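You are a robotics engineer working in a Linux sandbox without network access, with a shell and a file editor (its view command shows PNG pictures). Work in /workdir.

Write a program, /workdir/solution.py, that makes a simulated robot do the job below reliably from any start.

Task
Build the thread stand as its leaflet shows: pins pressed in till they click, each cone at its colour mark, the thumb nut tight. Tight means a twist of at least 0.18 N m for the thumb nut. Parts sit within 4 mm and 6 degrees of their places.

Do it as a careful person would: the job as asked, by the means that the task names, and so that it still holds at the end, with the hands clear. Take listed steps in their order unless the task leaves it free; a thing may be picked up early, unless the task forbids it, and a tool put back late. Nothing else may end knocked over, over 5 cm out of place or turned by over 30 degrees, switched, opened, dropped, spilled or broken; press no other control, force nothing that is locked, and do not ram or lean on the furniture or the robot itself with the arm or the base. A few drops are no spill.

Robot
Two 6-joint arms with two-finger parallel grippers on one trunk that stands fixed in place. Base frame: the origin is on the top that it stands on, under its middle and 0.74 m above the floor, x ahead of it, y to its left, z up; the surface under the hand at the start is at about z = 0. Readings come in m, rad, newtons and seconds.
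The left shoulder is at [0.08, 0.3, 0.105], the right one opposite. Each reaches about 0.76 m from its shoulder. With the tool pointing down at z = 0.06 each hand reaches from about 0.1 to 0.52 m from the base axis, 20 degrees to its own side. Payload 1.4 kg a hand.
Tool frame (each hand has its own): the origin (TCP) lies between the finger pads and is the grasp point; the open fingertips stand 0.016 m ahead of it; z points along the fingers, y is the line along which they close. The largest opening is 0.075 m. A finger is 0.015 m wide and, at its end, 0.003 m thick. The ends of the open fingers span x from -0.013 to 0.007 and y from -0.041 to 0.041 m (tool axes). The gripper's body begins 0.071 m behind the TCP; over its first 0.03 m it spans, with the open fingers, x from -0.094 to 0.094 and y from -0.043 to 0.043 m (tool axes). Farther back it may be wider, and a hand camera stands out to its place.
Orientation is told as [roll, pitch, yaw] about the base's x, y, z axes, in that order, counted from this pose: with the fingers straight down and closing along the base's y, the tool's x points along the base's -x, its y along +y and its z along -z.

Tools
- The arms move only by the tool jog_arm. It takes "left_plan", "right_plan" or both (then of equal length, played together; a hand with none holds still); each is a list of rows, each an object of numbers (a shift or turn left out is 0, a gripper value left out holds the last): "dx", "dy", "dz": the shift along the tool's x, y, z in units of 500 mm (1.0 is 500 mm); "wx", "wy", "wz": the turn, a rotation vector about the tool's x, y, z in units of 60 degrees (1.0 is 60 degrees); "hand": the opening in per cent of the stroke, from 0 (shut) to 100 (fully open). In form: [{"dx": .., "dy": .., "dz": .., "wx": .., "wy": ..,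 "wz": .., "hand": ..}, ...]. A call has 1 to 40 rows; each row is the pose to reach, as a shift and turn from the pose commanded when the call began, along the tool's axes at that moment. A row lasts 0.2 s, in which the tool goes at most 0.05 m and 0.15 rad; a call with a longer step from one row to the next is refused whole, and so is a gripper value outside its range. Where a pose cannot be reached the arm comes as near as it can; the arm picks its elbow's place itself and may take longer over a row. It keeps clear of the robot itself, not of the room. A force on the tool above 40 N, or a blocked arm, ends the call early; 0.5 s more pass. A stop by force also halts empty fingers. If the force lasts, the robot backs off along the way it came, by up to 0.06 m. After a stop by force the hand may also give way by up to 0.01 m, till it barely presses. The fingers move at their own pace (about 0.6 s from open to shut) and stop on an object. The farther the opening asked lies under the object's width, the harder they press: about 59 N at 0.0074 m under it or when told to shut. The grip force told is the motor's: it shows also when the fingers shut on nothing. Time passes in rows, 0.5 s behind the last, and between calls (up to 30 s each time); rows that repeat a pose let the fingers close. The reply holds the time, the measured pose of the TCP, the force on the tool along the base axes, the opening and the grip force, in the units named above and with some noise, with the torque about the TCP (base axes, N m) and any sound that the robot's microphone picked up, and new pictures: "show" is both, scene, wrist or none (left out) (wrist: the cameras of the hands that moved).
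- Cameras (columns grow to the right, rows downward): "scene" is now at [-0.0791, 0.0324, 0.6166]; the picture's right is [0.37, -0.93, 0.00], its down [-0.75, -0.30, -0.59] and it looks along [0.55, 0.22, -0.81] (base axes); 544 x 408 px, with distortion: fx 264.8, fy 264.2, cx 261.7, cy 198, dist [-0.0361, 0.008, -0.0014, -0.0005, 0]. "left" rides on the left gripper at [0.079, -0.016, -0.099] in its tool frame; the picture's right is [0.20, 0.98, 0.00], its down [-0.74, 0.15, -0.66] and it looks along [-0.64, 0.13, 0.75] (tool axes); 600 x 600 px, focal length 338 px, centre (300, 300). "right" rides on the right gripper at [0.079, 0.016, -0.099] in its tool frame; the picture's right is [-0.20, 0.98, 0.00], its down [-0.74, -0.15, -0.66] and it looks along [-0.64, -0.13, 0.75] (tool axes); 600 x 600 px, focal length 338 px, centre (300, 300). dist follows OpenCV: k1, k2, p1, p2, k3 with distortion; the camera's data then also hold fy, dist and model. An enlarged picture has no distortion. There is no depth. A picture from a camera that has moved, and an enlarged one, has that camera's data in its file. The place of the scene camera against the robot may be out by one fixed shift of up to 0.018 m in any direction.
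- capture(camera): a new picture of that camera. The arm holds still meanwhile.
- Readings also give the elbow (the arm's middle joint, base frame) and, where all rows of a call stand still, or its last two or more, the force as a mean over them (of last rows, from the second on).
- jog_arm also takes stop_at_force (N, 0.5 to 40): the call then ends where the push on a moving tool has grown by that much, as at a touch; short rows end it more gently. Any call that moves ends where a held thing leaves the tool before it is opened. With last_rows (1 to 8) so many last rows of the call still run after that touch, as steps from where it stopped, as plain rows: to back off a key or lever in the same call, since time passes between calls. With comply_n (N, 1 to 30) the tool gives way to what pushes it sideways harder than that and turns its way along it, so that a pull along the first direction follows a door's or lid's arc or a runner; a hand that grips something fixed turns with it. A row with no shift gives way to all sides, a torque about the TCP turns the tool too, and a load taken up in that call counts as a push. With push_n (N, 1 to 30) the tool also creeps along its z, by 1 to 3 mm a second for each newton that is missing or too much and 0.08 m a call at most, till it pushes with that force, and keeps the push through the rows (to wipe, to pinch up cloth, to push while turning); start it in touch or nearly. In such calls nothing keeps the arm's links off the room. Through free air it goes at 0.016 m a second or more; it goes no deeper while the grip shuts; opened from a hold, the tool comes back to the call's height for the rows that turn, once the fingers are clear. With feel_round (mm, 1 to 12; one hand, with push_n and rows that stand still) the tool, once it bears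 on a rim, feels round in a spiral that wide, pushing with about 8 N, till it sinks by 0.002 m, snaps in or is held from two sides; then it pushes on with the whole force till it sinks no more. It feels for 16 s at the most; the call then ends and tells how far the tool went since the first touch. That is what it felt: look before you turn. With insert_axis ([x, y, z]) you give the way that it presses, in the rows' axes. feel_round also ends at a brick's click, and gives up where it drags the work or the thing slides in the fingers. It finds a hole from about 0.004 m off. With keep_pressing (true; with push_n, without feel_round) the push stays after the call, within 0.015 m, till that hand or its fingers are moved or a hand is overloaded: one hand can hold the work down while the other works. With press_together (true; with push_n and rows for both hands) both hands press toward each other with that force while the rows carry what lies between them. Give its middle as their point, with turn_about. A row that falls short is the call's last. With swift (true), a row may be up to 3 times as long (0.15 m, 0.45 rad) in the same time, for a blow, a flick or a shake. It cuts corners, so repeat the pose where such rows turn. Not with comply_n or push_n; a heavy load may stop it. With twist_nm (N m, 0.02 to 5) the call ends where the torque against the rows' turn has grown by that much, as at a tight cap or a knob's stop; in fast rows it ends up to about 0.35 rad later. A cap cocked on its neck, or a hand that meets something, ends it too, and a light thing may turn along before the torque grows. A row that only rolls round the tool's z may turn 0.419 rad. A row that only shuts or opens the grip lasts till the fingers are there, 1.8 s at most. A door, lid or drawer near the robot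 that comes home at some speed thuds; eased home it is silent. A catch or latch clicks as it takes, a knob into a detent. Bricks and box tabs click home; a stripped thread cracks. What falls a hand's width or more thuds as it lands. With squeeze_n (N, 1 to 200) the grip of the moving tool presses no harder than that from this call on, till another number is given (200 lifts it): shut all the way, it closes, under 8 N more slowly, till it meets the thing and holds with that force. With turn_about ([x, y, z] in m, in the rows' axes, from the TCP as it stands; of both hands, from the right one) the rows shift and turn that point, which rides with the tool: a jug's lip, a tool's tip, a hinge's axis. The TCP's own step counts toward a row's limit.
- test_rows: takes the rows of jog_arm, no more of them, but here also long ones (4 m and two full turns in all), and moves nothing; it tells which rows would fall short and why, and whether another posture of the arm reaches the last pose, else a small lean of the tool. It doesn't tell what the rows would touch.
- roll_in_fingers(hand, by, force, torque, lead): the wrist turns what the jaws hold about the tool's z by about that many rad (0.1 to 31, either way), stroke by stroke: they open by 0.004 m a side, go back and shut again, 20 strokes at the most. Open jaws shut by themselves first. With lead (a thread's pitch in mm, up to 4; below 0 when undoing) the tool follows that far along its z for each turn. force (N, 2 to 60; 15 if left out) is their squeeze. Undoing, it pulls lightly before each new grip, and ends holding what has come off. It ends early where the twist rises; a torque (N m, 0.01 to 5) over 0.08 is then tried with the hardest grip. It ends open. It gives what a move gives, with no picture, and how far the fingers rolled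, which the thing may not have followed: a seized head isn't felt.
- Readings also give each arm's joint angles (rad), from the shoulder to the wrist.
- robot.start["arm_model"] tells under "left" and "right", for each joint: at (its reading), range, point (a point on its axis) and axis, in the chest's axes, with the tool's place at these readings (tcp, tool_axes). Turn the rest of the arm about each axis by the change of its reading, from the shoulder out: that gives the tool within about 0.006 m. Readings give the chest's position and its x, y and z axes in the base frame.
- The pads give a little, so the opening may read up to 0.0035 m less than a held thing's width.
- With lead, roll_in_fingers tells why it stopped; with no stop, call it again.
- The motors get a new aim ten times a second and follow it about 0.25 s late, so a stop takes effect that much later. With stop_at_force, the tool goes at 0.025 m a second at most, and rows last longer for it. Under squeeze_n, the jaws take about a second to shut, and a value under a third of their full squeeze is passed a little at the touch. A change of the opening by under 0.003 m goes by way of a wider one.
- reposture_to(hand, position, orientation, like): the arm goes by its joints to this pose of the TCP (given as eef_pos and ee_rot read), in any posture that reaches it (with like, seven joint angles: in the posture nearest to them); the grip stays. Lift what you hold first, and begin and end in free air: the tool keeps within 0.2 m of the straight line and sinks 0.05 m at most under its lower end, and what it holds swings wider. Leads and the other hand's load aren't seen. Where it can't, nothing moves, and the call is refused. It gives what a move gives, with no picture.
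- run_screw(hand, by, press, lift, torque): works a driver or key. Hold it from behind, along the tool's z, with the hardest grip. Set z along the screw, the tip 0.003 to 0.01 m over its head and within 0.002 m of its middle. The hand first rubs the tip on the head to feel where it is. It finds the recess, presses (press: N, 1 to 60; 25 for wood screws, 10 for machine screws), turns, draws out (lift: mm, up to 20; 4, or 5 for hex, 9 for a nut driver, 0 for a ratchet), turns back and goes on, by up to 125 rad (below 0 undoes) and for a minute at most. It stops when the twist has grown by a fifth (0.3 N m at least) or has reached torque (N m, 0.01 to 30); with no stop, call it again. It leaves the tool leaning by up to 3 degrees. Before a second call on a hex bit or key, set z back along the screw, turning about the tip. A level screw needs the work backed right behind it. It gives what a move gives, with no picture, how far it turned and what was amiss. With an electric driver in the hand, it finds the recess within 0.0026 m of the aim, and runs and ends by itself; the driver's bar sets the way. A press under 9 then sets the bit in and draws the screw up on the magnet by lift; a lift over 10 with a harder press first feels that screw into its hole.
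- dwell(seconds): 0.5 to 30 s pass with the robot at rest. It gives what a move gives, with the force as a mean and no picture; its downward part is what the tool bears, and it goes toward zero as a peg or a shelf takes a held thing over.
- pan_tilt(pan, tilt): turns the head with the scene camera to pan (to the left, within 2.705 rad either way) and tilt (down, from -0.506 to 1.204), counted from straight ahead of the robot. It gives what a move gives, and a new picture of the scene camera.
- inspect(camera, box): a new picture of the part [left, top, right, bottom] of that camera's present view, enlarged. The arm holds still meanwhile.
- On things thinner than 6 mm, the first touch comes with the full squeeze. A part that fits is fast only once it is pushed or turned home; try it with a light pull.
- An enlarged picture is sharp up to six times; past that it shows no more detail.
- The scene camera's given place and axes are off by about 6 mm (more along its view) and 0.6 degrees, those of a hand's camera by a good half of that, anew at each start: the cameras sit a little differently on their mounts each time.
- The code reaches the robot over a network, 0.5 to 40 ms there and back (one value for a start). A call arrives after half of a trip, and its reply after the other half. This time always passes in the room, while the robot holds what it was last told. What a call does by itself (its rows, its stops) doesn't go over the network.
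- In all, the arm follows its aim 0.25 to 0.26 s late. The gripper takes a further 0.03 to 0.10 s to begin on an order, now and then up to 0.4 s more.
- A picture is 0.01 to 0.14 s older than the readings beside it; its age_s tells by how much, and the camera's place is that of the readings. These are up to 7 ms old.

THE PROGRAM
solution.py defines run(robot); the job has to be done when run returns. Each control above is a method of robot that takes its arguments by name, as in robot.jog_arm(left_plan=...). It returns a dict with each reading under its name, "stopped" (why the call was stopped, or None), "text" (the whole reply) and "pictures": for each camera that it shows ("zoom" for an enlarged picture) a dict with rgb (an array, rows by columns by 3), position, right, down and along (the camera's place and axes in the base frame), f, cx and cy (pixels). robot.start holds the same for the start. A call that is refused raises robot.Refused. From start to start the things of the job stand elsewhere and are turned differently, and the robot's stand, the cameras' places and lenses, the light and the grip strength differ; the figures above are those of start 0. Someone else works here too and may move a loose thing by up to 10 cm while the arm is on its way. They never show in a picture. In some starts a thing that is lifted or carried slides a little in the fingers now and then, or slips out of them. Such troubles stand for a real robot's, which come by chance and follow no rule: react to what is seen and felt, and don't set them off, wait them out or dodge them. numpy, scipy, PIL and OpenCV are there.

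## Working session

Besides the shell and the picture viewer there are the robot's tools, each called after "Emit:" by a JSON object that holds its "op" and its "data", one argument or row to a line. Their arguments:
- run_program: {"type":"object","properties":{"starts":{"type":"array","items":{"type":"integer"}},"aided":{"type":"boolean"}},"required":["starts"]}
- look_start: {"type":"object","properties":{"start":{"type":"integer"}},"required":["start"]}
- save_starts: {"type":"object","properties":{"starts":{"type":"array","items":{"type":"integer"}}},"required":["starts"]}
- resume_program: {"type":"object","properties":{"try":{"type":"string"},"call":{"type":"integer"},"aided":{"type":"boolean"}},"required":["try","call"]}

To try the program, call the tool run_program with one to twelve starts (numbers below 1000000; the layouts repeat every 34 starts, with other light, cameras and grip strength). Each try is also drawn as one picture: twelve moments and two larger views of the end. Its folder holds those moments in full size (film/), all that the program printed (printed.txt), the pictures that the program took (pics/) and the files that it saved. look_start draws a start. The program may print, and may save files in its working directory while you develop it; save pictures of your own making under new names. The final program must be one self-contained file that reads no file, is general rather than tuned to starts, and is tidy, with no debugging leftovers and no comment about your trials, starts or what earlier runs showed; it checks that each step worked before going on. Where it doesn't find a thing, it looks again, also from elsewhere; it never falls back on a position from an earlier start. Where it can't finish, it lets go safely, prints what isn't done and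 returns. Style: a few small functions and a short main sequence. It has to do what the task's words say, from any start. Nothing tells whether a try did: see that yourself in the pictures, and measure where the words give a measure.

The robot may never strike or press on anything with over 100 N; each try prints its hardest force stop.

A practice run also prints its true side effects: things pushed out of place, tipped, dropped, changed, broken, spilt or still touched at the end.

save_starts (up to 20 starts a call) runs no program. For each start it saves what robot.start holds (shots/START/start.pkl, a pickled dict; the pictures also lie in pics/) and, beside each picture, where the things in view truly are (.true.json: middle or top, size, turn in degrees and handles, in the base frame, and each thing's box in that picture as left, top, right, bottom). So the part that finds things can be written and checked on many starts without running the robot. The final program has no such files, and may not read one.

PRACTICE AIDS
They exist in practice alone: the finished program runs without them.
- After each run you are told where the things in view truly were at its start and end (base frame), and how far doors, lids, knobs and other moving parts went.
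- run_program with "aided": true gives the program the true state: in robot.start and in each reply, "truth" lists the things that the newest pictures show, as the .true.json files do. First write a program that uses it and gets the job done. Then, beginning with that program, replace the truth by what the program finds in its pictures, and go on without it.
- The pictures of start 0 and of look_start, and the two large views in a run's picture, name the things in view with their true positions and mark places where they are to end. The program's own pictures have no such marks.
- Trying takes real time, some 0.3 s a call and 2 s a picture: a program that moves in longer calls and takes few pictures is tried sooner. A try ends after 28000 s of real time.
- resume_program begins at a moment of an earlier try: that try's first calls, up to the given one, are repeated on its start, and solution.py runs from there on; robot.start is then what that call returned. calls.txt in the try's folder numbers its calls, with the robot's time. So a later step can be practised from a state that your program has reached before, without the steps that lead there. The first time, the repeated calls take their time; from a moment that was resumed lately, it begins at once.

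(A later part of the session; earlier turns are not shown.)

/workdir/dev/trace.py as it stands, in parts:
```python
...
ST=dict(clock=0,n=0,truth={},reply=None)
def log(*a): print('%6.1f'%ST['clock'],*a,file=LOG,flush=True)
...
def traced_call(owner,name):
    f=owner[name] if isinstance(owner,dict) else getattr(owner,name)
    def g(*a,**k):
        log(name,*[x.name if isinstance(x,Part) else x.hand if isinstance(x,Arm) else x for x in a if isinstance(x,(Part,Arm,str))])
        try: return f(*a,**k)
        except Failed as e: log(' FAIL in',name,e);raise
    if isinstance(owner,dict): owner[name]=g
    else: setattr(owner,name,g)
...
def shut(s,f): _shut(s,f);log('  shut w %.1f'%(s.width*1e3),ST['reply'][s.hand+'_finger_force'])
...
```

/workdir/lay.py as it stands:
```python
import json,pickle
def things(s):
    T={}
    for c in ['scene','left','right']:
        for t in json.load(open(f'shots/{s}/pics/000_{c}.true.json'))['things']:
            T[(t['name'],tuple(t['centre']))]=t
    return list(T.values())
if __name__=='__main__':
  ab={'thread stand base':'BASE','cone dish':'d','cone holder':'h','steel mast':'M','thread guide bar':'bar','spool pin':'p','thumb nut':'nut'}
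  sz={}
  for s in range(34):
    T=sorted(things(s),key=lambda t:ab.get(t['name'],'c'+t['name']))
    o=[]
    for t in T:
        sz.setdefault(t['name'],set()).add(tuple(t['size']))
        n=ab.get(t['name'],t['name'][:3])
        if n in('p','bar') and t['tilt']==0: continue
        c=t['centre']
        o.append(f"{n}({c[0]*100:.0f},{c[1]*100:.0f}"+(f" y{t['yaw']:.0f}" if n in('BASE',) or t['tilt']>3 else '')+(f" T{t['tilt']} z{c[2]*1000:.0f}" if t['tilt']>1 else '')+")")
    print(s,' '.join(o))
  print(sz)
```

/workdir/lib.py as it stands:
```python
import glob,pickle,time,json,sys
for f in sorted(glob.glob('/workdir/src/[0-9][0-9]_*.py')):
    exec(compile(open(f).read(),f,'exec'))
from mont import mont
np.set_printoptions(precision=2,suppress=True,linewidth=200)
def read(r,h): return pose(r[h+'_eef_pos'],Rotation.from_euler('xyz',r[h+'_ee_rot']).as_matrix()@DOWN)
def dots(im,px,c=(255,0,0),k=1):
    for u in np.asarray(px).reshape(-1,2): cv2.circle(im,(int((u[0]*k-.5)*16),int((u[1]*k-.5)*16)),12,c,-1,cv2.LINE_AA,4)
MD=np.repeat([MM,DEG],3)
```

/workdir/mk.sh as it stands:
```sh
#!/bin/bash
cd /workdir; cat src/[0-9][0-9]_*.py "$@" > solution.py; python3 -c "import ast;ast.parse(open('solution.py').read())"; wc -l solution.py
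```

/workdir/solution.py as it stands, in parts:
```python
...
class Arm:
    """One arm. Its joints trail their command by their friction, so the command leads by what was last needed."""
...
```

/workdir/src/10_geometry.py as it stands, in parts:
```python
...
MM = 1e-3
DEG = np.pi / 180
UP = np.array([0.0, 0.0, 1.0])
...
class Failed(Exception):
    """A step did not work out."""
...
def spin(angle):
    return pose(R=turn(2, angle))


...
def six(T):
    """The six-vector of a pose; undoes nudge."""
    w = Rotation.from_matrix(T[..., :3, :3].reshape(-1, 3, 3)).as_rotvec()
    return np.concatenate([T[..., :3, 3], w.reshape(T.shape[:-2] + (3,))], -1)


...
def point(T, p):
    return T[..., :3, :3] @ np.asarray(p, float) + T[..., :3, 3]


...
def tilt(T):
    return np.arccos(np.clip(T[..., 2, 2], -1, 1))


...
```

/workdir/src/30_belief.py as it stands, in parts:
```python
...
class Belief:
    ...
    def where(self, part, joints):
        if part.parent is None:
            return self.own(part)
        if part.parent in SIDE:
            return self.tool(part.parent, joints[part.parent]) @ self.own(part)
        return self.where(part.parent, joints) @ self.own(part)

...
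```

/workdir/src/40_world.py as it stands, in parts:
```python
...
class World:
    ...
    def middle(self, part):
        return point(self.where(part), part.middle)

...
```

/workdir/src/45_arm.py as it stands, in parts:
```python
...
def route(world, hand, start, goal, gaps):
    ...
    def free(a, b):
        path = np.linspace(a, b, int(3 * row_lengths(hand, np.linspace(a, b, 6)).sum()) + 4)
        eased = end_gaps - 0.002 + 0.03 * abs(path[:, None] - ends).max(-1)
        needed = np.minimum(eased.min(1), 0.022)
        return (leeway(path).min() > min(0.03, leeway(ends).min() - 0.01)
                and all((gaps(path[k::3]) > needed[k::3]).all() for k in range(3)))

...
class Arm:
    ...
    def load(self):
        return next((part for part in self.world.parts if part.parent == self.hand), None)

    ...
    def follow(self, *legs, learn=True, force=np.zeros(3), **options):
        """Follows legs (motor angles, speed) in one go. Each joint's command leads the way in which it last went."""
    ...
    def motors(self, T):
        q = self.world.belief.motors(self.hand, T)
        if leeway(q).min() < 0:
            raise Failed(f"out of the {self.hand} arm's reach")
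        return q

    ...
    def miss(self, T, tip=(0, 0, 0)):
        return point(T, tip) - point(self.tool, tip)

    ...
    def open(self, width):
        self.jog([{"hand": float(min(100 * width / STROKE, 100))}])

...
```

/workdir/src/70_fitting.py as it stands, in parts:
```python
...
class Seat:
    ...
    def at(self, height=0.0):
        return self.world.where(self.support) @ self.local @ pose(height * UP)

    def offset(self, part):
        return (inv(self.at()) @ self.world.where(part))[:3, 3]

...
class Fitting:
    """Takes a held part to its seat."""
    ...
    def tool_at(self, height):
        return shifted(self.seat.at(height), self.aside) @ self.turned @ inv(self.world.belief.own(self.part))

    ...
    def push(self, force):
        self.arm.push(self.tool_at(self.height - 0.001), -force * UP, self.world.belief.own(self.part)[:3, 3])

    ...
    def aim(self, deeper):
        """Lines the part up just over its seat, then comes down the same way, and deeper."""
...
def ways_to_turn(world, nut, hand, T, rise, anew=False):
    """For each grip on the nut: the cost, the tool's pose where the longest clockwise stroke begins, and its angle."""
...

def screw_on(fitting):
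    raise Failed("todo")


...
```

```bash
cd /workdir && cat src/30_belief.py src/55_finding.py dev/trace.py
```

```text
# ---------------------------------------------------------------- what is known, and how well

LOCAL_ERROR = np.array([2.5, 1.5, 1.5, 2.5, 3, 2.5]) * 1e-3
HEAD_ERROR = np.array([0.3, 0.3, 0.3, 1.5, 1.5, 1.5]) * 1e-3
HOME = np.array([0, 0.43, 1.33, 1.38, 0, 0])


def spread(sigmas, frame=np.eye(4)):
    """Covariance of a pose error whose sigmas (mm and degrees) are given in another frame."""
    R = frame[:3, :3]
    lever = np.cross(frame[:3, 3], R.T).T
    A = np.block([[R, lever], [np.zeros((3, 3)), R]]) * sigmas * np.repeat([MM, DEG], 3)
    return A @ A.T


class Belief:
    """Kalman filter over six-vectors: the errors of the arms, of the cameras and of the parts' poses."""

    def __init__(self):
        self.x, self.P, self.slots = np.zeros(0), np.zeros((0, 0)), {}
        self.last_seen_from = {}
        for hand in SIDE:
            self.reset((hand, "zero"), np.diag([.008, .008, .008, .07, .05, .05]) ** 2)
            self.reset((hand, "sag"), np.diag([1e-5, 5e-4, .001, .003, .008, .005]) ** 2, [0, 7e-4, .0012, .005, .012, 0])
            self.reset((hand, "foot"), spread([2, 2, 2.5, 0.4, 0.5, 0.3]), [0, 0, 0, 0, -0.01, 0])
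            self.reset((hand, "local"), np.diag(LOCAL_ERROR) ** 2)
            self.reset((hand, "mount"), spread([2.5, 2.5, 5, 0.25, 0.25, 0.25]))
        self.reset(("scene", "shift"), spread([11, 11, 11, 0.01, 0.01, 0.01]))
        self.reset(("scene", "mount"), spread([4, 4, 8, 0.5, 0.5, 0.5]))
        self.reset(("scene", "local"), np.diag(HEAD_ERROR) ** 2)

    def __getitem__(self, key):
        return self.x[self.slots[key]]

    def reset(self, key, covariance, mean=0):
        if key not in self.slots:
            self.slots[key] = len(self.x) + np.arange(6)
            self.x, self.P = np.pad(self.x, (0, 6)), np.pad(self.P, (0, 6))
        self.fade(key, 0, covariance)
        self.x[self.slots[key]] = mean

    def fade(self, key, kept, covariance):
        """Keeps only a share of what is known about a six-vector and adds new doubt."""
        at = self.slots[key]
        self.x[at] *= kept
        self.P[:, at] *= kept
        self.P[at] *= np.reshape(kept, (-1, 1))
        self.P[np.ix_(at, at)] += covariance

    def doubt(self, part, sigmas, frame=np.eye(4)):
        self.fade(part, 1, spread(sigmas, frame))

    def put(self, part, anchor, sigmas, parent=None, frame=np.eye(4)):
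        part.parent, part.anchor = parent, anchor
        self.reset(part, spread(sigmas, frame))

    def rebase(self, part):
        """Takes a part's estimated error into its anchor."""
        at, move = self.slots[part], nudge(self[part])
        back = np.kron(np.eye(2), move[:3, :3].T)
        part.anchor, self.x[at] = part.anchor @ move, 0
        self.P[at] = back @ self.P[at]
        self.P[:, at] = self.P[:, at] @ back.T

    def moved_to(self, camera, state):
        """An arm or the head has moved, so a share of its small local error is new."""
        step = abs(state - self.last_seen_from.get(camera, state))
        if camera not in self.last_seen_from or step.max() > 0.0025:
            self.last_seen_from[camera] = state
            kept = 0 if camera == "scene" else np.exp(-(step + 0.005) / 0.1)
            sigmas = HEAD_ERROR if camera == "scene" else LOCAL_ERROR
            self.fade((camera, "local"), kept, np.diag(sigmas ** 2 * (1 - kept ** 2)))

    def joint_error(self, hand, q):
        return self[hand, "zero"] + self[hand, "sag"] * weight_torques(*chain(hand, q)) + self[hand, "local"]

    def footing(self, hand):
        """Where the arm's foot truly stands, against where its readings put it."""
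        error = nudge(self[hand, "foot"])
        at_home = forward(hand, [HOME, HOME + self.joint_error(hand, HOME) - self[hand, "local"]])[:, :3, 3]
        return shifted(error, at_home[0] - error[:3, :3] @ at_home[1])

    def tool(self, hand, q):
        """True tool poses for motor angles."""
        return self.footing(hand) @ forward(hand, q + self.joint_error(hand, q))

    def motors(self, hand, T):
        """Motor angles for true tool poses."""
        true = inverse(hand, inv(self.footing(hand)) @ T)
        return true - self.joint_error(hand, true - self[hand, "zero"])

    def own(self, part):
        """The part's pose in its parent's frame."""
        return part.anchor @ nudge(self[part])

    def where(self, part, joints):
        if part.parent is None:
            return self.own(part)
        if part.parent in SIDE:
            return self.tool(part.parent, joints[part.parent]) @ self.own(part)
        return self.where(part.parent, joints) @ self.own(part)

    def camera(self, view):
        if view.name == "scene":
            return nudge(self["scene", "shift"]) @ view.told @ nudge(self["scene", "mount"] + self["scene", "local"])
        return self.tool(view.name, view.joints[view.name]) @ view.mount @ nudge(self[view.name, "mount"])

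    def concerning(self, owner):
        """Indices of all that bears on the pose of a part, a hand or a camera."""
        if owner is None:
            return []
        if isinstance(owner, Part):
            return list(self.slots[owner]) + self.concerning(owner.parent)
        return [i for key, at in self.slots.items() if isinstance(key, tuple) and key[0] == owner for i in at]

    def linearise(self, predict, *owners):
        """A predicted pose and how it changes, in its own frame, with the state."""
        T, H = predict(), np.zeros((6, len(self.x)))
        at = sorted({i for owner in owners for i in self.concerning(owner)})
        nearby = []
        for i in at:
            self.x[i] += 1e-6
            nearby.append(predict())
            self.x[i] -= 1e-6
        H[:, at] = six(inv(T) @ np.array(nearby)).T / 1e-6
        return T, H

    def update(self, H, error, information):
        """Takes in a measured pose error with its information matrix."""
        cross = self.P @ H.T
        gain = cross @ np.linalg.solve(np.eye(len(H)) + information @ H @ cross, information)
        self.x += gain @ error
        self.P -= gain @ cross.T
        self.P = (self.P + self.P.T) / 2


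# ---------------------------------------------------------------- finding things

# Hue (degrees) and its leeway, the range of saturation, and the range of brightness against the table's.
PAINT = {"yellow": (48, 12, 0.62, 1, 0.3, 9), "green": (130, 35, 0.4, 1, 0.12, 9), "red": (356, 13, 0.55, 1, 0.2, 9),
         "blue": (225, 20, 0.45, 1, 0.2, 9), "holder": (0, 180, 0, 0.6, 0, 0.45), "bar": (0, 180, 0, 0.6, 0, 0.5),
         "dish": (0, 180, 0, 0.3, 0.7, 9), "nut": (36, 12, 0.68, 1, 0.2, 9), "wood": (31, 14, 0.3, 0.75, 0.4, 9),
         "base": (225, 50, 0.08, 0.45, 0.35, 0.95), "table": (0, 180, 0, 0.22, 0.5, 9),
         "pin": (0, 180, 0, 1, 0, 9), "mast": (0, 180, 0, 1, 0, 9)}
CELL = 0.004
GRID = np.moveaxis(np.mgrid[0.02:0.62:CELL, -0.95:0.95:CELL, 0:1][..., 0], 0, -1)


def painted(hsv, paint):
    hue, leeway_, low, high, dim, bright = PAINT[paint]
    return ((abs(wrap(hsv[..., 0] - hue, 360)) <= leeway_) & (hsv[..., 1] >= low) & (hsv[..., 1] <= high)
            & (hsv[..., 2] >= dim) & (hsv[..., 2] <= bright))


def top_view(world, views, height, *but):
    """The colours of the work area as seen from above, right for things at this height; NaN where it is hidden."""
    points = GRID.reshape(-1, 3) + height * UP
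    hsv, off_centre = np.full(points.shape, np.nan), np.full(len(points), np.inf)
    for view in views:
        pixels = view.pixels(carry(inv(world.belief.camera(view)), points))
        off = norm(pixels - view.centre, axis=1)
        better = world.in_sight(view, *but)(points) & (off < off_centre)
        hsv[better], off_centre[better] = view.colours(pixels[better]), off[better]
    return hsv.reshape(GRID.shape)


def best_stamp(layers, yaws):
    """The level pose at which oblongs (mask, weight, x, y, half x, half y; mm) cover most of their masks."""
    offsets = np.moveaxis(np.mgrid[-55:56, -55:56], 0, -1) * CELL / MM
    best = (-np.inf, None)
    for yaw in yaws:
        local, score = offsets @ turn(2, yaw)[:2, :2], 0
        for mask, weight, *oblong in layers:
            stamp = (abs(local - oblong[:2]) <= oblong[2:]).all(-1).astype("f4")
            score += weight * cv2.filter2D(mask.astype("f4"), -1, stamp / stamp.sum(), borderType=cv2.BORDER_CONSTANT)
        if score.max() > best[0]:
            best = (score.max(), pose(GRID.reshape(-1, 3)[score.argmax()], turn(2, yaw)))
    return best[1]


def find_slab(world, views, part):
    """Finds the base or one of the two wooden boards."""
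    hsv = top_view(world, views, 0.016, part)
    wood = painted(hsv, "wood") & (ground(world, GRID) == 0)
    if part.kind == "base":
        marks = np.any([painted(hsv, colour) for colour in THREAD], axis=0) & ~wood
        layers = [(marks, 0.25, x / MM, MARK_Y / MM, 18, 8) for x in HOLES]
        layers += [(painted(hsv, "base"), 1, 0, 8, 160, 40), (marks, -1, 0, 8, 160, 40)]
        T = best_stamp(layers, np.arange(0, 360, 4) * DEG)
    elif part.kind == "rack":
        T = best_stamp([(wood, 1, 0, 0, 145, 125), (painted(hsv, "bar"), 0.4, 0, 102, 140, 9)], np.arange(-6, 7, 2) * DEG)
    else:
        T = best_stamp([(wood, 1, 0, 0, 130, 125), (painted(hsv, "table"), -1, 0, 0, 130, 125)], np.arange(-6, 7, 2) * DEG)
    return confirm(world, views, world.add(part, T, [9, 9, 0.05, 0.02, 0.02, 2]), 0.55)


def confirm(world, views, part, least_share):
    """Keeps a newly entered part only if a view shows it there."""
    if max([world.measure(view, part, least_share=least_share) or 0 for view in views]) >= least_share:
        return True
    world.lose(part)
    return False


def stances(part):
    """The poses in which a part may rest on a level plane, with its middle over the origin."""
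    lying = {"cone": 94, "holder": 100, "pin": 91.5, "mast": 90, "nut": 90}
    yaws = turn(2, np.arange(0, 360, 18 if part.size < 0.07 else 6) * DEG)
    turns = list(yaws[:30]) if part.kind == "bar" else [] if part.kind in ("pin", "mast") else [np.eye(3)]
    if part.kind in lying:
        turns += list(yaws @ turn(0, lying[part.kind] * DEG))
    if part.kind in ("dish", "holder"):
        turns += [DOWN] + list(yaws[::2] @ turn(0, (20 if part.kind == "dish" else 30) * DEG))
    poses = pose(R=np.array(turns)) @ pose(-part.middle)
    return shifted(poses, -np.outer((carry(poses, part.balls[:, :3])[..., 2] - part.balls[:, 3]).min(1), UP))


def ground(world, places):
    """The height of the table, a board or the base under places."""
    heights = np.zeros(places.shape[:-1])
    for kind, top in (("board", BOARD_TOP), ("rack", RACK_TOP), ("base", BASE_TOP)):
        for slab in world.all(kind):
            heights[distance(places * [1, 1, 0] + 0.002 * UP, placed(slab.solids, world.where(slab))) < 0] = top
    return heights


def may_show(view, part, pixels, scale):
    """Which pixels have a part's colour, and edges around them; scale is in pixels a metre."""
    def around(mask, size):
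        return view.at(cv2.blur(mask.astype("f4"), (int(size * scale) + 1,) * 2), pixels)

    coloured, edges = painted(view.hsv, part.colour or part.kind), np.hypot(*np.gradient(view.tones(1)[..., 1])) > 0.025
    if part.kind in ("dish", "pin", "mast"):
        return (around(coloured, 0.03) > 0.7) & (around(edges, 0.02) > 0.04) & (around(edges, 0.05) > 0.06)
    return (around(coloured, 0.015) > 0.6) & (around(coloured, 0.1) < 0.7)


def guesses(world, view, part, near):
    """Poses at which a view may show a part, each with a score."""
    camera, in_sight, resting = world.belief.camera(view), world.in_sight(view), stances(part)
    places = GRID.reshape(-1, 3).copy()
    places = places if near is None else places[norm(places[:, :2] - near[:2], axis=1) < 0.8 * part.size]
    places[:, 2] = ground(world, places) + point(resting[0], part.middle)[2]
    places = places[in_sight(places)]
    local = carry(inv(camera), places)
    likely = may_show(view, part, view.pixels(local), view.f / np.median(np.r_[local[:, 2], 0.5]))
    places, found = places[likely], []
    patches = np.unique((places[:, :2] // 0.06) @ [100, 1], return_inverse=True)[1]
    for patch in (places[patches == k] for k in np.unique(patches)):
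        reach, rays, tried = 0.0022 * view.f / norm(patch[0] - camera[:3, 3]), patch - camera[:3, 3], []
        for stance in resting:
            rise = point(stance, part.middle)[2]
            middles = patch + rays * (rise - point(resting[0], part.middle)[2]) / rays[:, 2:]
            middles += rays * (ground(world, middles) + rise - middles[:, 2])[:, None] / rays[:, 2:]
            poses = shifted(stance, middles - rise * UP)
            T = inv(camera) @ poses[len(poses) // 2]
            rows = part.edges(inv(T)[:3, 3])
            rows = rows[::len(rows) // 60 + 1]
            scores = edge_scores(view, rows, traced(view, T, rows)[1], inv(camera) @ poses, reach)
            tried.append((scores.max(), poses[scores.argmax()]))
        found.append(sorted(tried, key=lambda each: -each[0])[:3] + tried[:1])
    return found


def judged(world, view, part, T):
    """Fits a part that is guessed at T to a view. Gives how well edges and colour then match, and the fitted pose."""
    camera, in_sight = world.belief.camera(view), world.in_sight(view)

    def edges_at(seen):
        rows = part.edges(inv(seen)[:3, 3])
        return rows[in_sight(carry(camera @ seen, rows[:, :3]))]

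    fit = fit_edges(view, edges_at, inv(camera) @ T, spread(resting_doubt(T), pose(part.middle, T[:3, :3].T)))
    if fit is None:
        return 0, T
    eye = inv(fit.pose)[:3, 3]
    match = fit.share * min(1, len(edges_at(fit.pose)) / len(part.edges(eye)) / 2 + 0.55)
    outline = KINDS[part.kind][0](eye, part.colour)[0]
    outline = outline[in_sight(carry(camera @ fit.pose, outline[:, :3]))]
    if part.kind in ("cone", "holder", "nut", "bar") and len(outline):
        pixels, normals = traced(view, fit.pose, outline)
        inside, outside = (painted(view.colours(pixels + side * normals * view.f / fit.pose[2, 3]), part.colour or part.kind)
                           for side in (0.003, -0.003))
        match *= min(1, 0.2 + inside.mean()) * (1 - 0.5 * outside.mean())
    return match, camera @ fit.pose


def resting_doubt(T):
    return [5, 5, 1, 1.5, 1.5, 5] if abs(T[2, 2]) > 0.99 else [6, 6, 6, 7, 7, 8]


def matches(world, views, part, count, near=None):
    """The best places of a part in some views: how well each matches, the pose there, and the view."""
    found, fitted = [(each[0][0], view, each) for view in views for each in guesses(world, view, part, near)], []
    for _, view, each in sorted(found, key=lambda entry: -entry[0])[:count]:
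        place = point(each[0][1], part.middle)
        if near is not None or not any(match > 0.85 and norm(point(T, part.middle) - place) < 0.02 for match, T, _ in fitted):
            fits = [judged(world, view, part, T) for _, T in each]
            fitted.append(max(((match + 0.12 * (tilt(T) < 0.1), T, view) for match, T in fits), key=lambda fit: fit[0]))
    return sorted(fitted, key=lambda entry: -entry[0])


def find_loose(world, views, parts):
    """Finds some parts that look alike, as far as the views show them, and takes a close look at each."""
    model, parts, checked = parts[0], list(parts), []
    for match, T, view in matches(world, views, model, 6 + 5 * len(parts)):
        place = point(T, model.middle)
        if parts and match > 0.5 and distance(place, world.solids()) > 0.002 and all(norm(place - at) > 0.015 for at in checked):
            checked.append(place)
            close = world.look(view.name, place, model.size + 0.05)
            for match, T, _ in matches(world, [close], model, 3, place)[:1]:
                doubt = np.multiply(resting_doubt(T), [3, 3, 1, 1, 1, 1])
                if match > 0.66 and confirm(world, [close], world.add(parts[-1], T, doubt), 0.6):
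                    parts.pop()


def find_racked(world, views, parts):
    """Finds the pins, the mast and the bar in the places that the fittings board has for them."""
    for rack in world.all("rack"):
        places = [("pin", pose(place)) for place in RACK_PINS]
        for kind, T in places + [("mast", pose(RACK_MAST, turn(2, np.pi / 2))), ("bar", pose(RACK_BAR))]:
            part = next((part for part in parts if part.kind == kind and part not in world.parts), None)
            there = world.where(rack) @ T
            if part and all(norm((world.where(other) - there)[:3, 3]) > 0.02 for other in world.all(kind)):
                doubt = [4, 3, 0.3, 0.3, 0.1, 1.5] if kind == "bar" else [0.3, 0.3, 0.3, 0.7, 0.7, 1]
                confirm(world, views, world.add(part, T, doubt, rack), 0.45)


def missing(world):
    return [part for part in world.kit if part not in world.parts]


def find(world, views):
    """Finds the parts that are not known, as far as the views show them."""
    for part in missing(world):
        if part.kind not in GRIPS:
            find_slab(world, views, part)
    find_racked(world, views, missing(world))
    for name in dict.fromkeys(part.name for part in missing(world) if part.kind in GRIPS):
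        find_loose(world, views, [part for part in missing(world) if part.name == name])


def overview(world, sideways=(0.66, 0.33, 0, -0.33, -0.66)):
    return [world.look("scene", np.array([x, y, 0.03]), 0.2) for y in sideways for x in (0.18, 0.45)]


def search(world):
    """Looks for the missing parts with the arms parked, then with each arm and its camera in other places."""
    if missing(world):
        park(world)
        find(world, overview(world))
    for swing, posture in ((-1, RAISED), (0.3, TUCKED), (1.2, TUCKED), (-0.8, TUCKED), (0.1, RAISED), (0.8, RAISED)):
        for hand, side in SIDE.items():
            if missing(world):
                use(world, hand).travel(posture + [swing * side, 0, 0, 0, 0, 0])
                find(world, overview(world, (0.33 * side, 0.66 * side) if swing == -1 else ()) + [world.look(hand)])


# ---- development tracing (not part of the final program)
import pickle,time,os,traceback
np.set_printoptions(precision=1,suppress=True,linewidth=250)
LOG=open('log.txt','w');MD=np.repeat([MM,DEG],3);os.makedirs('ov',exist_ok=True)
FITS=open('fits.pkl','wb')
ST=dict(clock=0,n=0,truth={},reply=None)
def log(*a): print('%6.1f'%ST['clock'],*a,file=LOG,flush=True)
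_note=World.note
def note(s,r):
    ST['clock']=r['clock'];ST['reply']=r
    for k in r:
        if not k.startswith(('left_','right_')) and 'allow a turn' not in k and k not in('clock','text','pictures','truth','chest position','chest axes','head pan, tilt','arm_model') and r[k]: log('  !',k,r[k])
    return _note(s,r)
World.note=note
def overlay(W,v,p,c,rows=None):
    if not hasattr(v,'ov'): v.ov=(255*(v.rgb/255)**.75).astype('u1');ST['n']+=1;v.id=ST['n']
    P=W.belief.where(p,v.joints);T=inv(W.belief.camera(v))@P;rows=p.edges(inv(T)[:3,3]);rows=rows[W.in_sight(v,p)(carry(P,rows[:,:3]))]
    for u in v.pixels(carry(T,rows[:,:3])): cv2.circle(v.ov,(int((u[0]-.5)*16),int((u[1]-.5)*16)),10,c,-1,cv2.LINE_AA,4)
    cv2.imwrite('ov/%03d.jpg'%v.id,v.ov[...,::-1],[1,92]);return len(rows)
_measure=World.measure
def measure(s,v,p,*a,**k):
    rel=lambda:inv(s.belief.camera(v))@s.belief.where(p,v.joints)@pose(p.middle)
    T0=rel();sh=_measure(s,v,p,*a,**k)
    if sh is not None or not ST.get('quiet'):
        n=overlay(s,v,p,(0,255,0) if (sh or 0)>=.5 else (255,0,0));log(f'  see#{v.id} {v.name} {p.name} share {sh or 0:.2f} of {n} d',six(inv(T0)@rel())/MD)
    if sh and sh>.4: pickle.dump((v.id,v.name,v.f,v.centre,p.kind,p.colour,rel()@pose(-p.middle),sh),FITS);FITS.flush();cv2.imwrite('ov/%03d_raw.jpg'%v.id,v.rgb[...,::-1],[1,96])
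    return sh
World.measure=measure
def traced_call(owner,name):
    f=owner[name] if isinstance(owner,dict) else getattr(owner,name)
    def g(*a,**k):
        log(name,*[x.name if isinstance(x,Part) else x.hand if isinstance(x,Arm) else x for x in a if isinstance(x,(Part,Arm,str))])
        try: return f(*a,**k)
        except Failed as e: log(' FAIL in',name,e);raise
    if isinstance(owner,dict): owner[name]=g
    else: setattr(owner,name,g)
_slide=Arm.slide
def slide(s,T,*a,**k):
    m=s.miss(T);_slide(s,T,*a,**k);log('  slide',m/MM,'miss',s.miss(T)/MM,'lead',(s.command-s.q)*1e3,'F',np.array(ST['reply'][s.hand+'_ft_force']),'w %.1f'%(s.width*1e3))
Arm.slide=slide
_push=Arm.push
def push(s,T,F,*a,**k):
    _push(s,T,F,*a,**k);r=ST['reply'];w=np.r_[r[s.hand+'_ft_force'],r[s.hand+'_ft_torque']]
    log('  push',F,'miss',s.miss(T)/MM,'lead',(s.command-s.q)*1e3,'F',w[:3],'tau*10',jacobian(s.hand,s.q).T@w*10)
Arm.push=push
_shut=Arm.shut
def shut(s,f): _shut(s,f);log('  shut w %.1f'%(s.width*1e3),ST['reply'][s.hand+'_finger_force'])
Arm.shut=shut
traced_call(Arm,'travel')
for n in 'take reach_for grasp fit hand_over put_down survey find search calibrate tighten fetch recover install check_fitted'.split():
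    if n in globals(): traced_call(globals(),n)
_vi=View.__init__
def vi(s,name,picture,*a,**k): _vi(s,name,picture,*a,**k);s.picture=picture
View.__init__=vi
```

```bash
cd /workdir && export OMP_NUM_THREADS=1 OPENBLAS_NUM_THREADS=1 && python3 - <<'E'
import re
p='src/45_arm.py';s=open(p).read()
s=s.replace("eased = end_gaps - 0.002 + 0.03","eased = np.minimum(end_gaps - 0.002, 0.5 * end_gaps) + 0.03")
open(p,'w').write(s)
E
python3 lay.py | head -40 | cut -c1-260; echo 1 4 7 9 11 14 25 29 32 33 18 21 23| xargs -P2 -n1 python3 mock.py
```

```text
0 BASE(32,20 y-9) M(48,-16) blu(47,38 y173 T94 z21) gre(38,69) d(25,70) d(8,53) d(19,35) d(29,58) h(18,-14) h(25,-24) h(50,-23) h(45,-8)
1 BASE(32,15 y-178) M(48,-36) blu(45,31) gre(29,55) red(46,47) yel(46,38) d(16,43) d(30,39) d(38,51 y126 T22 z16) d(30,29) h(19,-22) h(22,-10) h(47,-44)
2 BASE(36,6 y-90) M(48,-36) blu(47,26) gre(43,55) red(45,46) yel(46,38) d(14,47) d(28,29) d(38,30) d(48,12) h(24,6) h(46,-30) h(32,-37) h(26,-12)
3 BASE(43,14 y-92) M(48,-26) blu(46,39) gre(37,65) red(45,66) yel(48,48) d(23,63) d(38,37) d(21,20) d(15,40) h(48,-13) h(18,-19) h(30,-35) h(50,-20)
4 BASE(27,16 y-64) M(48,-26) blu(42,40) gre(39,64) red(47,58) yel(46,48) d(28,57) d(10,51) d(29,46) d(16,42) h(33,-20) h(47,2) h(46,-35 y-166 T100 z15) h(20,-21)
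5 BASE(36,26 y-90) M(48,-16) blu(47,43) gre(35,65) red(46,68) yel(45,52) d(26,68) d(9,48) d(36,46) d(18,39) h(49,12) h(20,-20) h(22,15) h(45,-2)
6 BASE(31,6 y-90) M(43,-36) blu(41,29) gre(32,60 y-10 T92 z23) red(44,46) yel(42,37) d(14,48) d(25,38) d(17,20) d(14,6) h(29,-22) h(12,-18) h(18,-11) h(31,-27)
7 BASE(27,-12 y17) M(48,-56) blu(45,8) gre(32,39 y-16 T94 z22) red(47,28) yel(44,18) d(26,34) d(15,15) d(13,4) d(34,6) h(35,-57) h(25,-46) h(20,-51) h(20,-62)
8 BASE(44,-26 y-86) M(48,-66) blu(46,-12 y-13 T94 z40) gre(33,20) red(48,28 y167 T79 z34) yel(43,9) d(15,-2) d(19,11) d(22,-28) d(17,23) h(33,-61) h(19,-34) h(19,-68) h(40,-74)
9 BASE(26,3 y-4) M(48,-46) blu(46,19) gre(32,44) red(56,50 y172 T92 z23) yel(42,28) d(19,16) d(24,26 y-28 T25 z17) d(22,-10) d(37,19) h(50,-31) h(24,-55) h(21,-18) h(17,-26)
10 BASE(34,12 y-88) M(48,-30) blu(47,38) yel(48,48) d(33,66) d(32,44) d(25,53) d(15,22) h(19,12) h(47,-38) h(27,-19) h(23,6)
11 BASE(25,11 y6) M(48,-26) blu(46,39) gre(29,72 y175 T94 z22) red(49,55) yel(46,48) d(12,43) d(23,25) d(45,67) d(19,64) h(30,-34) h(20,-14 y49 T30 z26) h(45,-2) h(24,-24)
12 BASE(26,8 y-1) M(48,-36) blu(45,18 y8 T94 z22) red(46,50) yel(47,37) d(29,28) d(14,45) d(17,31) d(28,37) h(18,-34) h(48,-25) h(41,-8) h(32,-35)
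13 BASE(26,-3 y180) M(48,-46) blu(46,16) gre(30,49 y130 T94 z22) red(41,45) yel(47,34) d(17,21) d(28,19) d(36,22) h(26,-56) h(47,-57 y-175 T100 z15) h(34,-47) h(17,-42)
14 BASE(35,6 y-91) M(48,-36) blu(51,16 y-174 T94 z22) red(47,58 y-11 T83 z31) yel(48,38) d(14,52) d(21,14) d(18,-1) d(28,33) h(18,-22) h(37,-44) h(27,-46) h(19,-38)
15 BASE(39,5 y-86) M(48,-36) blu(46,29) gre(37,47) red(51,55) yel(45,39) d(19,35) d(37,31) d(12,0) d(18,47) h(45,-46 y-165 T100 z15) h(28,-23) h(20,-37) h(34,-38)
16 BASE(34,5 y-83) M(48,-36) blu(48,29) gre(41,54) red(49,46) yel(47,37) d(11,46) d(20,11) d(24,37 y-146 T24 z17) d(28,58) h(46,-2) h(30,-33) h(17,-20 y60 T100 z15)
17 BASE(28,6 y177) M(48,-36) blu(46,22) red(49,46) yel(43,38) d(18,19) d(22,38 y70 T16 z13) d(35,19) d(32,30) h(32,-6) h(51,-32) h(35,-31)
18 BASE(31,-8 y-17) M(48,-46) blu(46,19) gre(37,35) red(48,40) yel(49,30) d(38,23) d(37,46) d(45,9) d(16,19) h(27,-37) h(49,-56 y-165 T100 z15) h(41,-22)
19 BASE(36,6 y-90) M(48,-36) blu(47,26) gre(29,50) red(46,47) yel(48,37) d(16,32) d(37,27) d(21,12) d(37,54) h(47,-1) h(17,-20) h(24,-6) h(49,-26)
20 BASE(36,26 y-90) M(48,-16) blu(46,35 y-167 T94 z22) gre(37,67) red(49,78 y-17 T79 z33) yel(49,59) d(12,48) d(22,31) d(32,77) d(24,40) h(20,11) h(34,-13) h(40,-23) h(48,12)
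21 BASE(30,5 y-178) M(48,-26) blu(46,39) gre(30,57) yel(57,46 y-98 T82 z32) d(27,66) d(23,29) d(11,53) d(22,19) h(29,-12) h(33,-35) h(52,-36 y24 T100 z15) h(36,-27)
22 BASE(36,-25 y-88) M(48,-66) blu(46,-1) gre(37,25) red(55,27 y173 T94 z22) yel(43,9) d(38,-1) d(22,-17) d(28,16) d(11,-3) h(46,-51) h(19,-32) h(34,-54) h(41,-75)
23 BASE(35,-24 y-99) M(48,-66) blu(46,0) gre(37,17) red(48,23) yel(48,9) d(39,25) d(14,0) d(16,-10) d(21,9) h(20,-47) h(26,-52) h(15,-67 y-85 T100 z15) h(34,-74)
24 BASE(35,26 y-91) M(48,-16) blu(48,51) gre(28,68) red(46,69) yel(44,60) d(14,69) d(7,51) d(21,29) d(35,49) h(26,-24) h(17,-4) h(23,-14) h(33,-4)
25 BASE(32,11 y8) M(48,-26) blu(47,40) gre(31,69 y168 T94 z21) red(36,70 y-7 T94 z22) yel(46,48) d(12,53) d(42,31) d(37,39) h(32,-14) h(22,-1) h(32,-35 y-8 T100 z15) h(48,-21)
26 BASE(40,16 y104) M(48,-26) blu(45,38) red(42,69 y-179 T86 z28) yel(46,46) d(10,57) d(25,48) d(15,41) d(24,29) h(18,-1) h(48,-16) h(18,-14 y96 T100 z15) h(41,-32 y-162 T32 z26)
27 BASE(24,9 y-5) M(48,-30) blu(46,34) yel(48,42) d(20,61) d(13,46) d(22,27) d(36,27) h(25,-38) h(20,-27) h(25,-6) h(19,-12)
28 BASE(29,6 y166) M(48,-26) blu(46,39) red(42,64) yel(48,47) d(14,52) d(44,23) d(20,23) d(30,32) h(46,-36) h(31,-36) h(18,-24) h(49,-14)
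29 BASE(32,19 y-1) M(48,-16) blu(47,43) gre(33,78 y12 T94 z22) yel(48,60) d(12,47) d(16,61) d(36,43 y-21 T14 z13) d(37,30) h(28,-5) h(24,-14) h(37,-22) h(32,-13)
30 BASE(25,5 y65) M(48,-36) blu(47,26) red(46,47) yel(49,36) d(13,44) d(16,56) d(47,17) d(37,35) h(24,-29) h(32,-42) h(23,-36) h(28,-21)
31 BASE(32,23 y-168) M(48,-16) blu(46,49) gre(42,75) yel(47,57) d(32,38) d(12,47) d(28,69) d(37,49) h(46,9) h(17,3) h(25,-25) h(28,-6)
32 BASE(36,16 y-90) M(48,-26) blu(48,28 y180 T94 z22) gre(40,54) red(55,68 y177 T93 z22) yel(48,50) d(14,42) d(8,54) d(37,66) d(17,34) h(20,14) h(33,-25) h(48,-20) h(30,-32)
33 BASE(35,-14 y-89) M(48,-56) blu(47,-2 y-168 T94 z22) gre(36,33) red(46,34) yel(40,18) d(23,31 y45 T17 z14) d(10,-16) d(31,17) d(10,10) h(18,-56) h(24,-65) h(32,-42) h(24,-28)
{'thread stand base': {(0.33, 0.12, 0.035)}, 'steel mast': {(0.016, 0.012, 0.225)}, 'thread guide bar': {(0.284, 0.018, 0.008)}, 'blue thread cone': {(0.049, 0.049, 0.11)}, 'green thread cone': {(0.049, 0.049, 0.11)}, 'cone dish': {(0.058, 0.058, 0.013)}, 'con
4 24/661s Rp40 Rp40 Rp30 Rp30 Ld36 Ld24 Ld24 Ld36 Lh12 Lh24n Rh24 Rh-100 Lh12 HAND Lb36 Lr36 Lg24 Ly24 Rm48 Lb32 Ln45 sweep80 
1 27/626s Rp40 Rp30 Rp30 Rp40 Ld36 Ld36 Ld24 Ld48n Lh12 Lh12 Rh24 Rh24 Ly36 Lg24 Lr24 Lb24 Rm48 Lb40 Ln45 sweep90 ['holder: no free way for the right arm.']
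7 22/648s Rp30 Rp30 Rp30 Rp30 Rd24 Ld36 Rd36 Ld36 Rh12 Rh12 Rh12 Rh12 Rb36 Lr36 Ly36 Lg60 Rm60 Rb32 Ln45 sweep80 
9 26/696s Rp30 Rp30 Rp40 Rp40 Ld36 Rd36 Rd36 Ld36 Rh24 Rh12 Rh12 Rh12 Lb36 Lr100 PUT Rr60 Lg24 Ly36 Rm48 Rb16 Lb30 HAND Ln45 sweep90 
11 25/684s Lp30 Rp30 Rp30 Rp40 Ld36 Ld36 Ld24 Ld24 Lh24 Rh24 Rh12 Rh12 Lb36 Lr36 Lg120 PUT Rg48 Ly24 Rm48 Lb40 Ln38 sweep70 
14 20/647s Rp40 Rp30 Rp30 Rp40 Rd36 Ld24 Ld36 Ld36 Lh24 Rh24 Rh12 Rh12 Lb72 Lr-72 Lg36 Ly36 Rm48 Rb40 Ln45 sweep100 
29 18/656s Lp30 Lp30 Rp40 Rp40 Ld24 Ld36 Ld24 Ld36 Lh12 Lh12 Lh24 Rh24 PUT Lh12 Lb36 Lr36 Lg-60 Ly36 Rm60 Lb32 Ln45 sweep80 
25 28/682s Lp30 Rp30 Rp30 Rp40 Ld36 Ld36 Ld24 Ld24 Lh12 Lh24 Rh-36 Rh-100 Lh12 HAND Lb36 Lg100n PUT Lg60 Ly36 Lr-60 Rm48 Lb40 Ln45 sweep90 ['red cone: found no way to bring the red cone.']
32 28/725s Lp30 Lp40 Rp30 Rp40 Ld36 Ld24 Ld24 Ld-12 Lh12 Rh12 PUT Lh12 Rh24 Rh-36 Lb72 Lr140 PUT Rr48 Lg36 Ly36 Rm72 Rb48 Ln45 sweep90 
33 27/701s Rp30 Rp30 Rp40 Rp40 Rd36 Rd36 Ld24 Ld36 Rh12 Rh12 Rh12 Rh12 Lb-72 PUT Rb24 Lr48 Lg36 Ly36 Rm36 Rb16 Lb-15 HAND Rn45 sweep90 
18 19/353s Rp30 Rp30 Rp30 Rp30 Rd36 Rd36 Ld24 Ld36 Rh12 Rh12 Rh12 GIVEUP ['holder: found no way to bring the holder.']
23 52/356s Rp30 Rp30 Rp30 Rp40 Rd36 Rd36 Rd24 Ld36 Rh12 Rh12 Rh24 GIVEUP ['holder: found no way to bring the holder.']
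21 86/363s Rp30 Rp30 Rp30 Rp40 Ld24 Rd36 Ld24 Ld36 Lh24 Rh24 Rh24 GIVEUP ['holder: found no way to bring the holder.']
```

```bash
cd /workdir && export OMP_NUM_THREADS=1 OPENBLAS_NUM_THREADS=1 && python3 - <<'E'
p='src/70_fitting.py';s=open(p).read()
s=s.replace('''def screw_on(fitting):
    raise Failed("todo")
''','''def swing(fitting, height, first, last, speed, **options):
    """Takes the tool round the nut's axis. Gives the angle that it has got to, and whether the nut stopped it."""
    arm, axis, stopped = fitting.arm, fitting.seat.at(), False
    tools = axis @ spin(np.linspace(first, last, 12)) @ inv(axis) @ fitting.tool_at(height)
    try:
        arm.follow((fitting.world.belief.motors(arm.hand, tools), speed), learn=False, **options)
    except Stopped:
        stopped = True
    return six(arm.tool @ inv(fitting.tool_at(height)))[5], stopped


def screw_on(fitting):
    """Starts the nut on its thread, runs it down stroke by stroke, and tightens it."""
    world, arm, nut, seat = fitting.world, fitting.arm, fitting.part, fitting.seat
    sweep = ways_to_turn(world, nut, arm.hand, seat.at(0.006), seat.depth + 0.012)[2][0]
    fitting.aim(0.004)
    fitting.push(3)
    fitting.look(arm.hand, "scene")
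    height = fitting.height
    for _ in range(70):
        angle, stopped = swing(fitting, height, 0, -sweep, 0.5, force=-2 * UP, twist_nm=0.25)
        height = fitting.height
        print(angle / DEG, stopped, fitting.seat.offset(nut) / MM)
        if stopped and height < 0.003:
            return
        arm.open(nut.held_width + 0.02)
        swing(fitting, height, angle, 0, 0.8)
        arm.shut(12)
    raise Failed("the nut doesn't get tight")
''')
open(p,'w').write(s)
p='dev/trace.py';s=open(p).read()
s=s.replace("'take reach_for grasp fit hand_over put_down survey find search calibrate tighten fetch recover install check_fitted'","'take reach_for grasp fit by_hand by_table put_down find get_ready read_marks advance get_clear screw_on do_step'")
s+='''
for n in 'hover aim enter lower let_go'.split(): traced_call(Fitting,n)
_app=Arm.approach
def approach(s,st,T,*a,**k):
    _app(s,st,T,*a,**k);log('  approach miss',s.miss(T)/MM,'lead',(s.command-s.q)*1e3)
Arm.approach=approach
_look=Fitting.look
def look(s,*c): _look(s,*c);log('  offset',s.seat.offset(s.part)/MM,'rot',six(inv(s.seat.at()@s.turned)@s.world.where(s.part))[3:]/DEG,true_of(s.world,s.part))
Fitting.look=look
_fpush=Fitting.push
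def fpush(s,f): _fpush(s,f);log('  height %.1f'%(s.height/MM))
Fitting.push=fpush
TN={'dish':'cone dish','holder':'cone holder','pin':'spool pin','mast':'steel mast','bar':'thread guide bar','nut':'thumb nut','base':'thread stand base'}
def true_of(W,p):
    c=[t for t in ST['truth'] if (p.colour or '') in t['name'] and p.kind in t['name'].split()[-1]]
    if not c: return ''
    m=point(W.where(p),{'pin':(0,0,.048),'dish':(0,0,.0065),'holder':(0,0,.02),'cone':(0,0,.055),'mast':(0,0,.1125),'bar':(0,0,.004),'nut':(0,0,.0075),'base':(0,-.008,.0175)}[p.kind])
    t=min(c,key=lambda t:norm(m-t['centre']));return 'TRUE %s tilt %s yaw %s est-true %s'%(np.array(t['centre'])/MM,t.get('tilt'),t.get('yaw'),(m-t['centre'])/MM)
class Spy:
    def __init__(s,r): s.r=r;s.start=r.start;s.Refused=r.Refused;s.n=0
    def __getattr__(s,k):
        def f(**a):
            r=getattr(s.r,k)(**a);s.n+=1;ST['clock']=r.get('clock',ST['clock'])
            if r.get('truth'): ST['truth']=[t for t in (r['truth'] if isinstance(r['truth'],list) else r['truth'].get('things',[])) if 'centre' in t]
            return r
        return f
_lg=Fitting.let_go
def let_go(s):
    try: _lg(s)
    finally:
        if s.part in s.world.parts: log('  SEATED',s.part.name,s.seat.offset(s.part)/MM,true_of(s.world,s.part))
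Fitting.let_go=let_go
_confirm=confirm
def confirm(W,v,p,l):
    r=_confirm(W,v,p,l)
    if r and p.kind in TN or r and p.colour: log('  FOUND',p.name,W.middle(p)/MM,'tilt %.0f'%(tilt(W.where(p))/DEG),true_of(W,p))
    return r
_print=print
def print(*a,**k):
    if 'file' not in k: log('PRINT',*a)
    if 'file' in k or isinstance(a[0],str): _print(*a,**k)
_run=run
def run(robot):
    try: _run(Spy(robot))
    except Exception: _print(traceback.format_exc()[-1200:])
    _print('clock %.0f'%ST['clock'])
_gc=get_clear
def get_clear(W):
    ST['troubles']=ST.get('troubles',0)+1
    if ST['troubles']>ST.get('most',4): raise RuntimeError('enough')
    _gc(W)
'''
open(p,'w').write(s)
E
cat > dev/top.py <<'E'

_ds=do_step
def do_step(W,k):
    if k in('mast','bar','nut'): _ds(W,k)
E
python3 -c "
import pickle,glob
o=pickle.load(open(glob.glob('runs/012*/out.pkl')[0],'rb'));print(type(o['truth']),o['truth'][0]);print({t['name'] for t in o['truth']})"; grep -n truth dev/t*.py | cut -c1-200 | head -8; ./mk.sh dev/trace.py; python3 -c "import solution"
```

```text
<class 'list'> {'name': 'thread stand base', 'centre': [0.348, 0.058, 0.018], 'size': [0.33, 0.12, 0.035], 'yaw': -91.0, 'tilt': 0, 'foot_top_z': [0.0, 0.035]}
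{'steel mast', 'thread stand base', 'blue thread cone', 'thread guide bar', 'yellow thread cone', 'red thread cone', 'cone holder', 'spool pin', 'cone dish'}
dev/t1.py:3:    W=World(robot);W.arms={h:Arm(W,h) for h in SIDE};truth={}
dev/t3.py:2:    W=World(robot);W.arms={h:Arm(W,h) for h in SIDE};truth={}
dev/t3.py:9:            for t in ST['reply'].get('truth',[]): truth[t['name'],tuple(t.get('centre',()))]=t
dev/t3.py:10:    pickle.dump(dict(start=robot.start,tiles=[v.picture for v in V],joints=W.joints,truth=list(truth.values())),open('out.pkl','wb'))
dev/trace.py:6:ST=dict(clock=0,n=0,truth={},reply=None)
dev/trace.py:12:        if not k.startswith(('left_','right_')) and 'allow a turn' not in k and k not in('clock','text','pictures','truth','chest position','chest axes','head pan, tilt','arm_model') a
dev/trace.py:69:    c=[t for t in ST['truth'] if (p.colour or '') in t['name'] and p.kind in t['name'].split()[-1]]
dev/trace.py:78:            if r.get('truth'): ST['truth']=[t for t in (r['truth'] if isinstance(r['truth'],list) else r['truth'].get('things',[])) if 'centre' in t]
2082 solution.py
```

```bash
cd /workdir && cat > dev/top.py <<'E'

_ds=do_step
def do_step(W,k):
    if (k in('mast','bar','nut'))==(W.middle(W.base)[1]>.22): _ds(W,k)
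E
./mk.sh dev/trace.py dev/top.py
```

```text
2086 solution.py
```

Emit:
{"op": "run_program", "data": {
  "starts": [19,5],
  "aided": true
}}

```text
start 19: the program ran to its end; ended at 857 s after 467 calls; force stops 0; side effects: none; picture: runs/015_start19/film.png
truly, at the start (base frame, m): thread stand base middle [0.36, 0.055, 0.018], turned -90.0 degrees; cone dish middle [0.155, 0.325, 0.007], turned -8.0 degrees; cone holder middle [0.468, -0.013, 0.02], turned -147.0 degrees; yellow thread cone middle [0.485, 0.374, 0.067], turned 108.0 degrees; cone dish middle [0.369, 0.274, 0.019], turned -17.0 degrees; cone holder middle [0.167, -0.202, 0.02], turned 102.0 degrees; green thread cone middle [0.286, 0.498, 0.067], turned 160.0 degrees; cone dish middle [0.21, 0.124, 0.007], turned -38.0 degrees; cone holder middle [0.242, -0.061, 0.02], turned -50.0 degrees; red thread cone middle [0.458, 0.468, 0.067], turned 90.0 degrees; cone dish middle [0.368, 0.539, 0.007], turned 5.0 degrees; cone holder middle [0.487, -0.261, 0.036], turned -153.0 degrees; blue thread cone middle [0.468, 0.258, 0.067], turned -95.0 degrees; steel mast middle [0.48, -0.355, 0.117], turned -90.0 degrees; thread guide bar middle [0.37, -0.168, 0.028], turned 0.0 degrees; spool pin middle [0.405, -0.22, 0.052], turned 90.0 degrees
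truly, at the end (base frame, m): thread stand base middle [0.36, 0.055, 0.018], turned -90.0 degrees; cone dish middle [0.155, 0.325, 0.007], turned -8.0 degrees; cone holder middle [0.468, -0.013, 0.02], turned -147.0 degrees; yellow thread cone middle [0.485, 0.374, 0.067], turned 108.0 degrees; cone dish middle [0.368, 0.003, 0.026], turned -47.0 degrees; cone holder middle [0.167, -0.202, 0.02], turned 102.0 degrees; green thread cone middle [0.286, 0.498, 0.067], turned 160.0 degrees; cone dish middle [0.369, -0.075, 0.026], turned -84.0 degrees; cone holder middle [0.242, -0.061, 0.02], turned -50.0 degrees; red thread cone middle [0.458, 0.468, 0.067], turned 90.0 degrees; cone dish middle [0.369, 0.107, 0.026], turned -83.0 degrees; cone holder middle [0.487, -0.261, 0.036], turned -153.0 degrees; blue thread cone middle [0.468, 0.258, 0.067], turned -95.0 degrees; steel mast middle [0.48, -0.355, 0.117], turned -90.0 degrees; thread guide bar middle [0.37, -0.168, 0.028], turned 0.0 degrees; spool pin middle [0.368, 0.108, 0.055], turned 150.0 degrees
Trouble with the pin: the pin doesn't go on.
Trouble with the dish: found no way to bring the dish.
Trouble with the dish: found no way to bring the dish.
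Trouble with the dish: found no way to bring the dish.
Trouble with the dish: found no way to bring the dish.
: return f(*a,**k)
                ~^^^^^^^^
  File "solution.py", line 1921, in advance
    return change_grip(world, taking, {hand: seat.ways(part, hand, anew=True)[0] for hand in SIDE})
  File "solution.py", line 1905, in change_grip
    raise Failed(f"found no way to bring the {part.name}")
<run_path>.Failed: found no way to bring the dish

During handling of the above exception, another exception occurred:

Traceback (most recent call last):
  File "solution.py", line 2075, in run
    try: _run(Spy(robot))
         ~~~~^^^^^^^^^^^^
  File "solution.py", line 1972, in run
    do_step(world, kind)
    ~~~~~~~^^^^^^^^^^^^^
  File "solution.py", line 2086, in do_step
    if (k in('mast','bar','nut'))==(W.middle(W.base)[1]>.22): _ds(W,k)
                                                              ~~~^^^^^
  File "solution.py", line 2010, in g
    try: return f(*a,**k)
                ~^^^^^^^^
  File "solution.py", line 1947, in do_step
    get_clear(world)
    ~~~~~~~~~^^^^^^^
  File "solution.py", line 2081, in get_clear
    if ST['troubles']>ST.get('most',4): raise RuntimeError('enough')
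                                        ^^^^^^^^^^^^^^^^^^^^^^^^^^^^
RuntimeError: enough

clock 857

start 5: the program ran to its end; ended at 658 s after 256 calls; force stops 0; side effects: none; picture: runs/015_start5/film.png
truly, at the start (base frame, m): thread stand base middle [0.36, 0.255, 0.018], turned -90.0 degrees; cone dish middle [0.258, 0.685, 0.019], turned -104.0 degrees; cone holder middle [0.486, 0.117, 0.02], turned -82.0 degrees; yellow thread cone middle [0.451, 0.522, 0.067], turned -18.0 degrees; cone dish middle [0.086, 0.483, 0.007], turned -114.0 degrees; cone holder middle [0.196, -0.195, 0.02], turned 7.0 degrees; green thread cone middle [0.351, 0.648, 0.067], turned -104.0 degrees; cone dish middle [0.357, 0.463, 0.019], turned -2.0 degrees; cone holder middle [0.222, 0.154, 0.02], turned 113.0 degrees; red thread cone middle [0.463, 0.682, 0.067], turned 63.0 degrees; cone dish middle [0.176, 0.387, 0.007], turned -132.0 degrees; cone holder middle [0.449, -0.015, 0.036], turned -43.0 degrees; blue thread cone middle [0.473, 0.429, 0.055], turned -21.0 degrees; steel mast middle [0.48, -0.155, 0.117], turned -90.0 degrees; thread guide bar middle [0.37, 0.032, 0.028], turned 0.0 degrees; spool pin middle [0.405, -0.02, 0.052], turned 90.0 degrees
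truly, at the end (base frame, m): thread stand base middle [0.36, 0.255, 0.018], turned -90.0 degrees; cone dish middle [0.258, 0.685, 0.019], turned -104.0 degrees; cone holder middle [0.486, 0.117, 0.02], turned -82.0 degrees; yellow thread cone middle [0.451, 0.522, 0.067], turned -18.0 degrees; cone dish middle [0.086, 0.483, 0.007], turned -114.0 degrees; cone holder middle [0.196, -0.195, 0.02], turned 7.0 degrees; green thread cone middle [0.351, 0.648, 0.067], turned -104.0 degrees; cone dish middle [0.357, 0.463, 0.019], turned -2.0 degrees; cone holder middle [0.222, 0.154, 0.02], turned 113.0 degrees; red thread cone middle [0.463, 0.682, 0.067], turned 63.0 degrees; cone dish middle [0.176, 0.387, 0.007], turned -132.0 degrees; cone holder middle [0.449, -0.015, 0.036], turned -43.0 degrees; blue thread cone middle [0.473, 0.429, 0.055], turned -21.0 degrees; steel mast middle [0.368, 0.255, 0.12], turned -90.0 degrees; thread guide bar middle [0.368, 0.255, 0.216], turned -95.0 degrees; spool pin middle [0.405, -0.02, 0.052], turned 90.0 degrees
Not fitted: pin, pin, pin, pin, dish, dish, dish, dish, holder, holder, holder, holder, yellow cone, green cone, red cone, blue cone.
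clock 658
```

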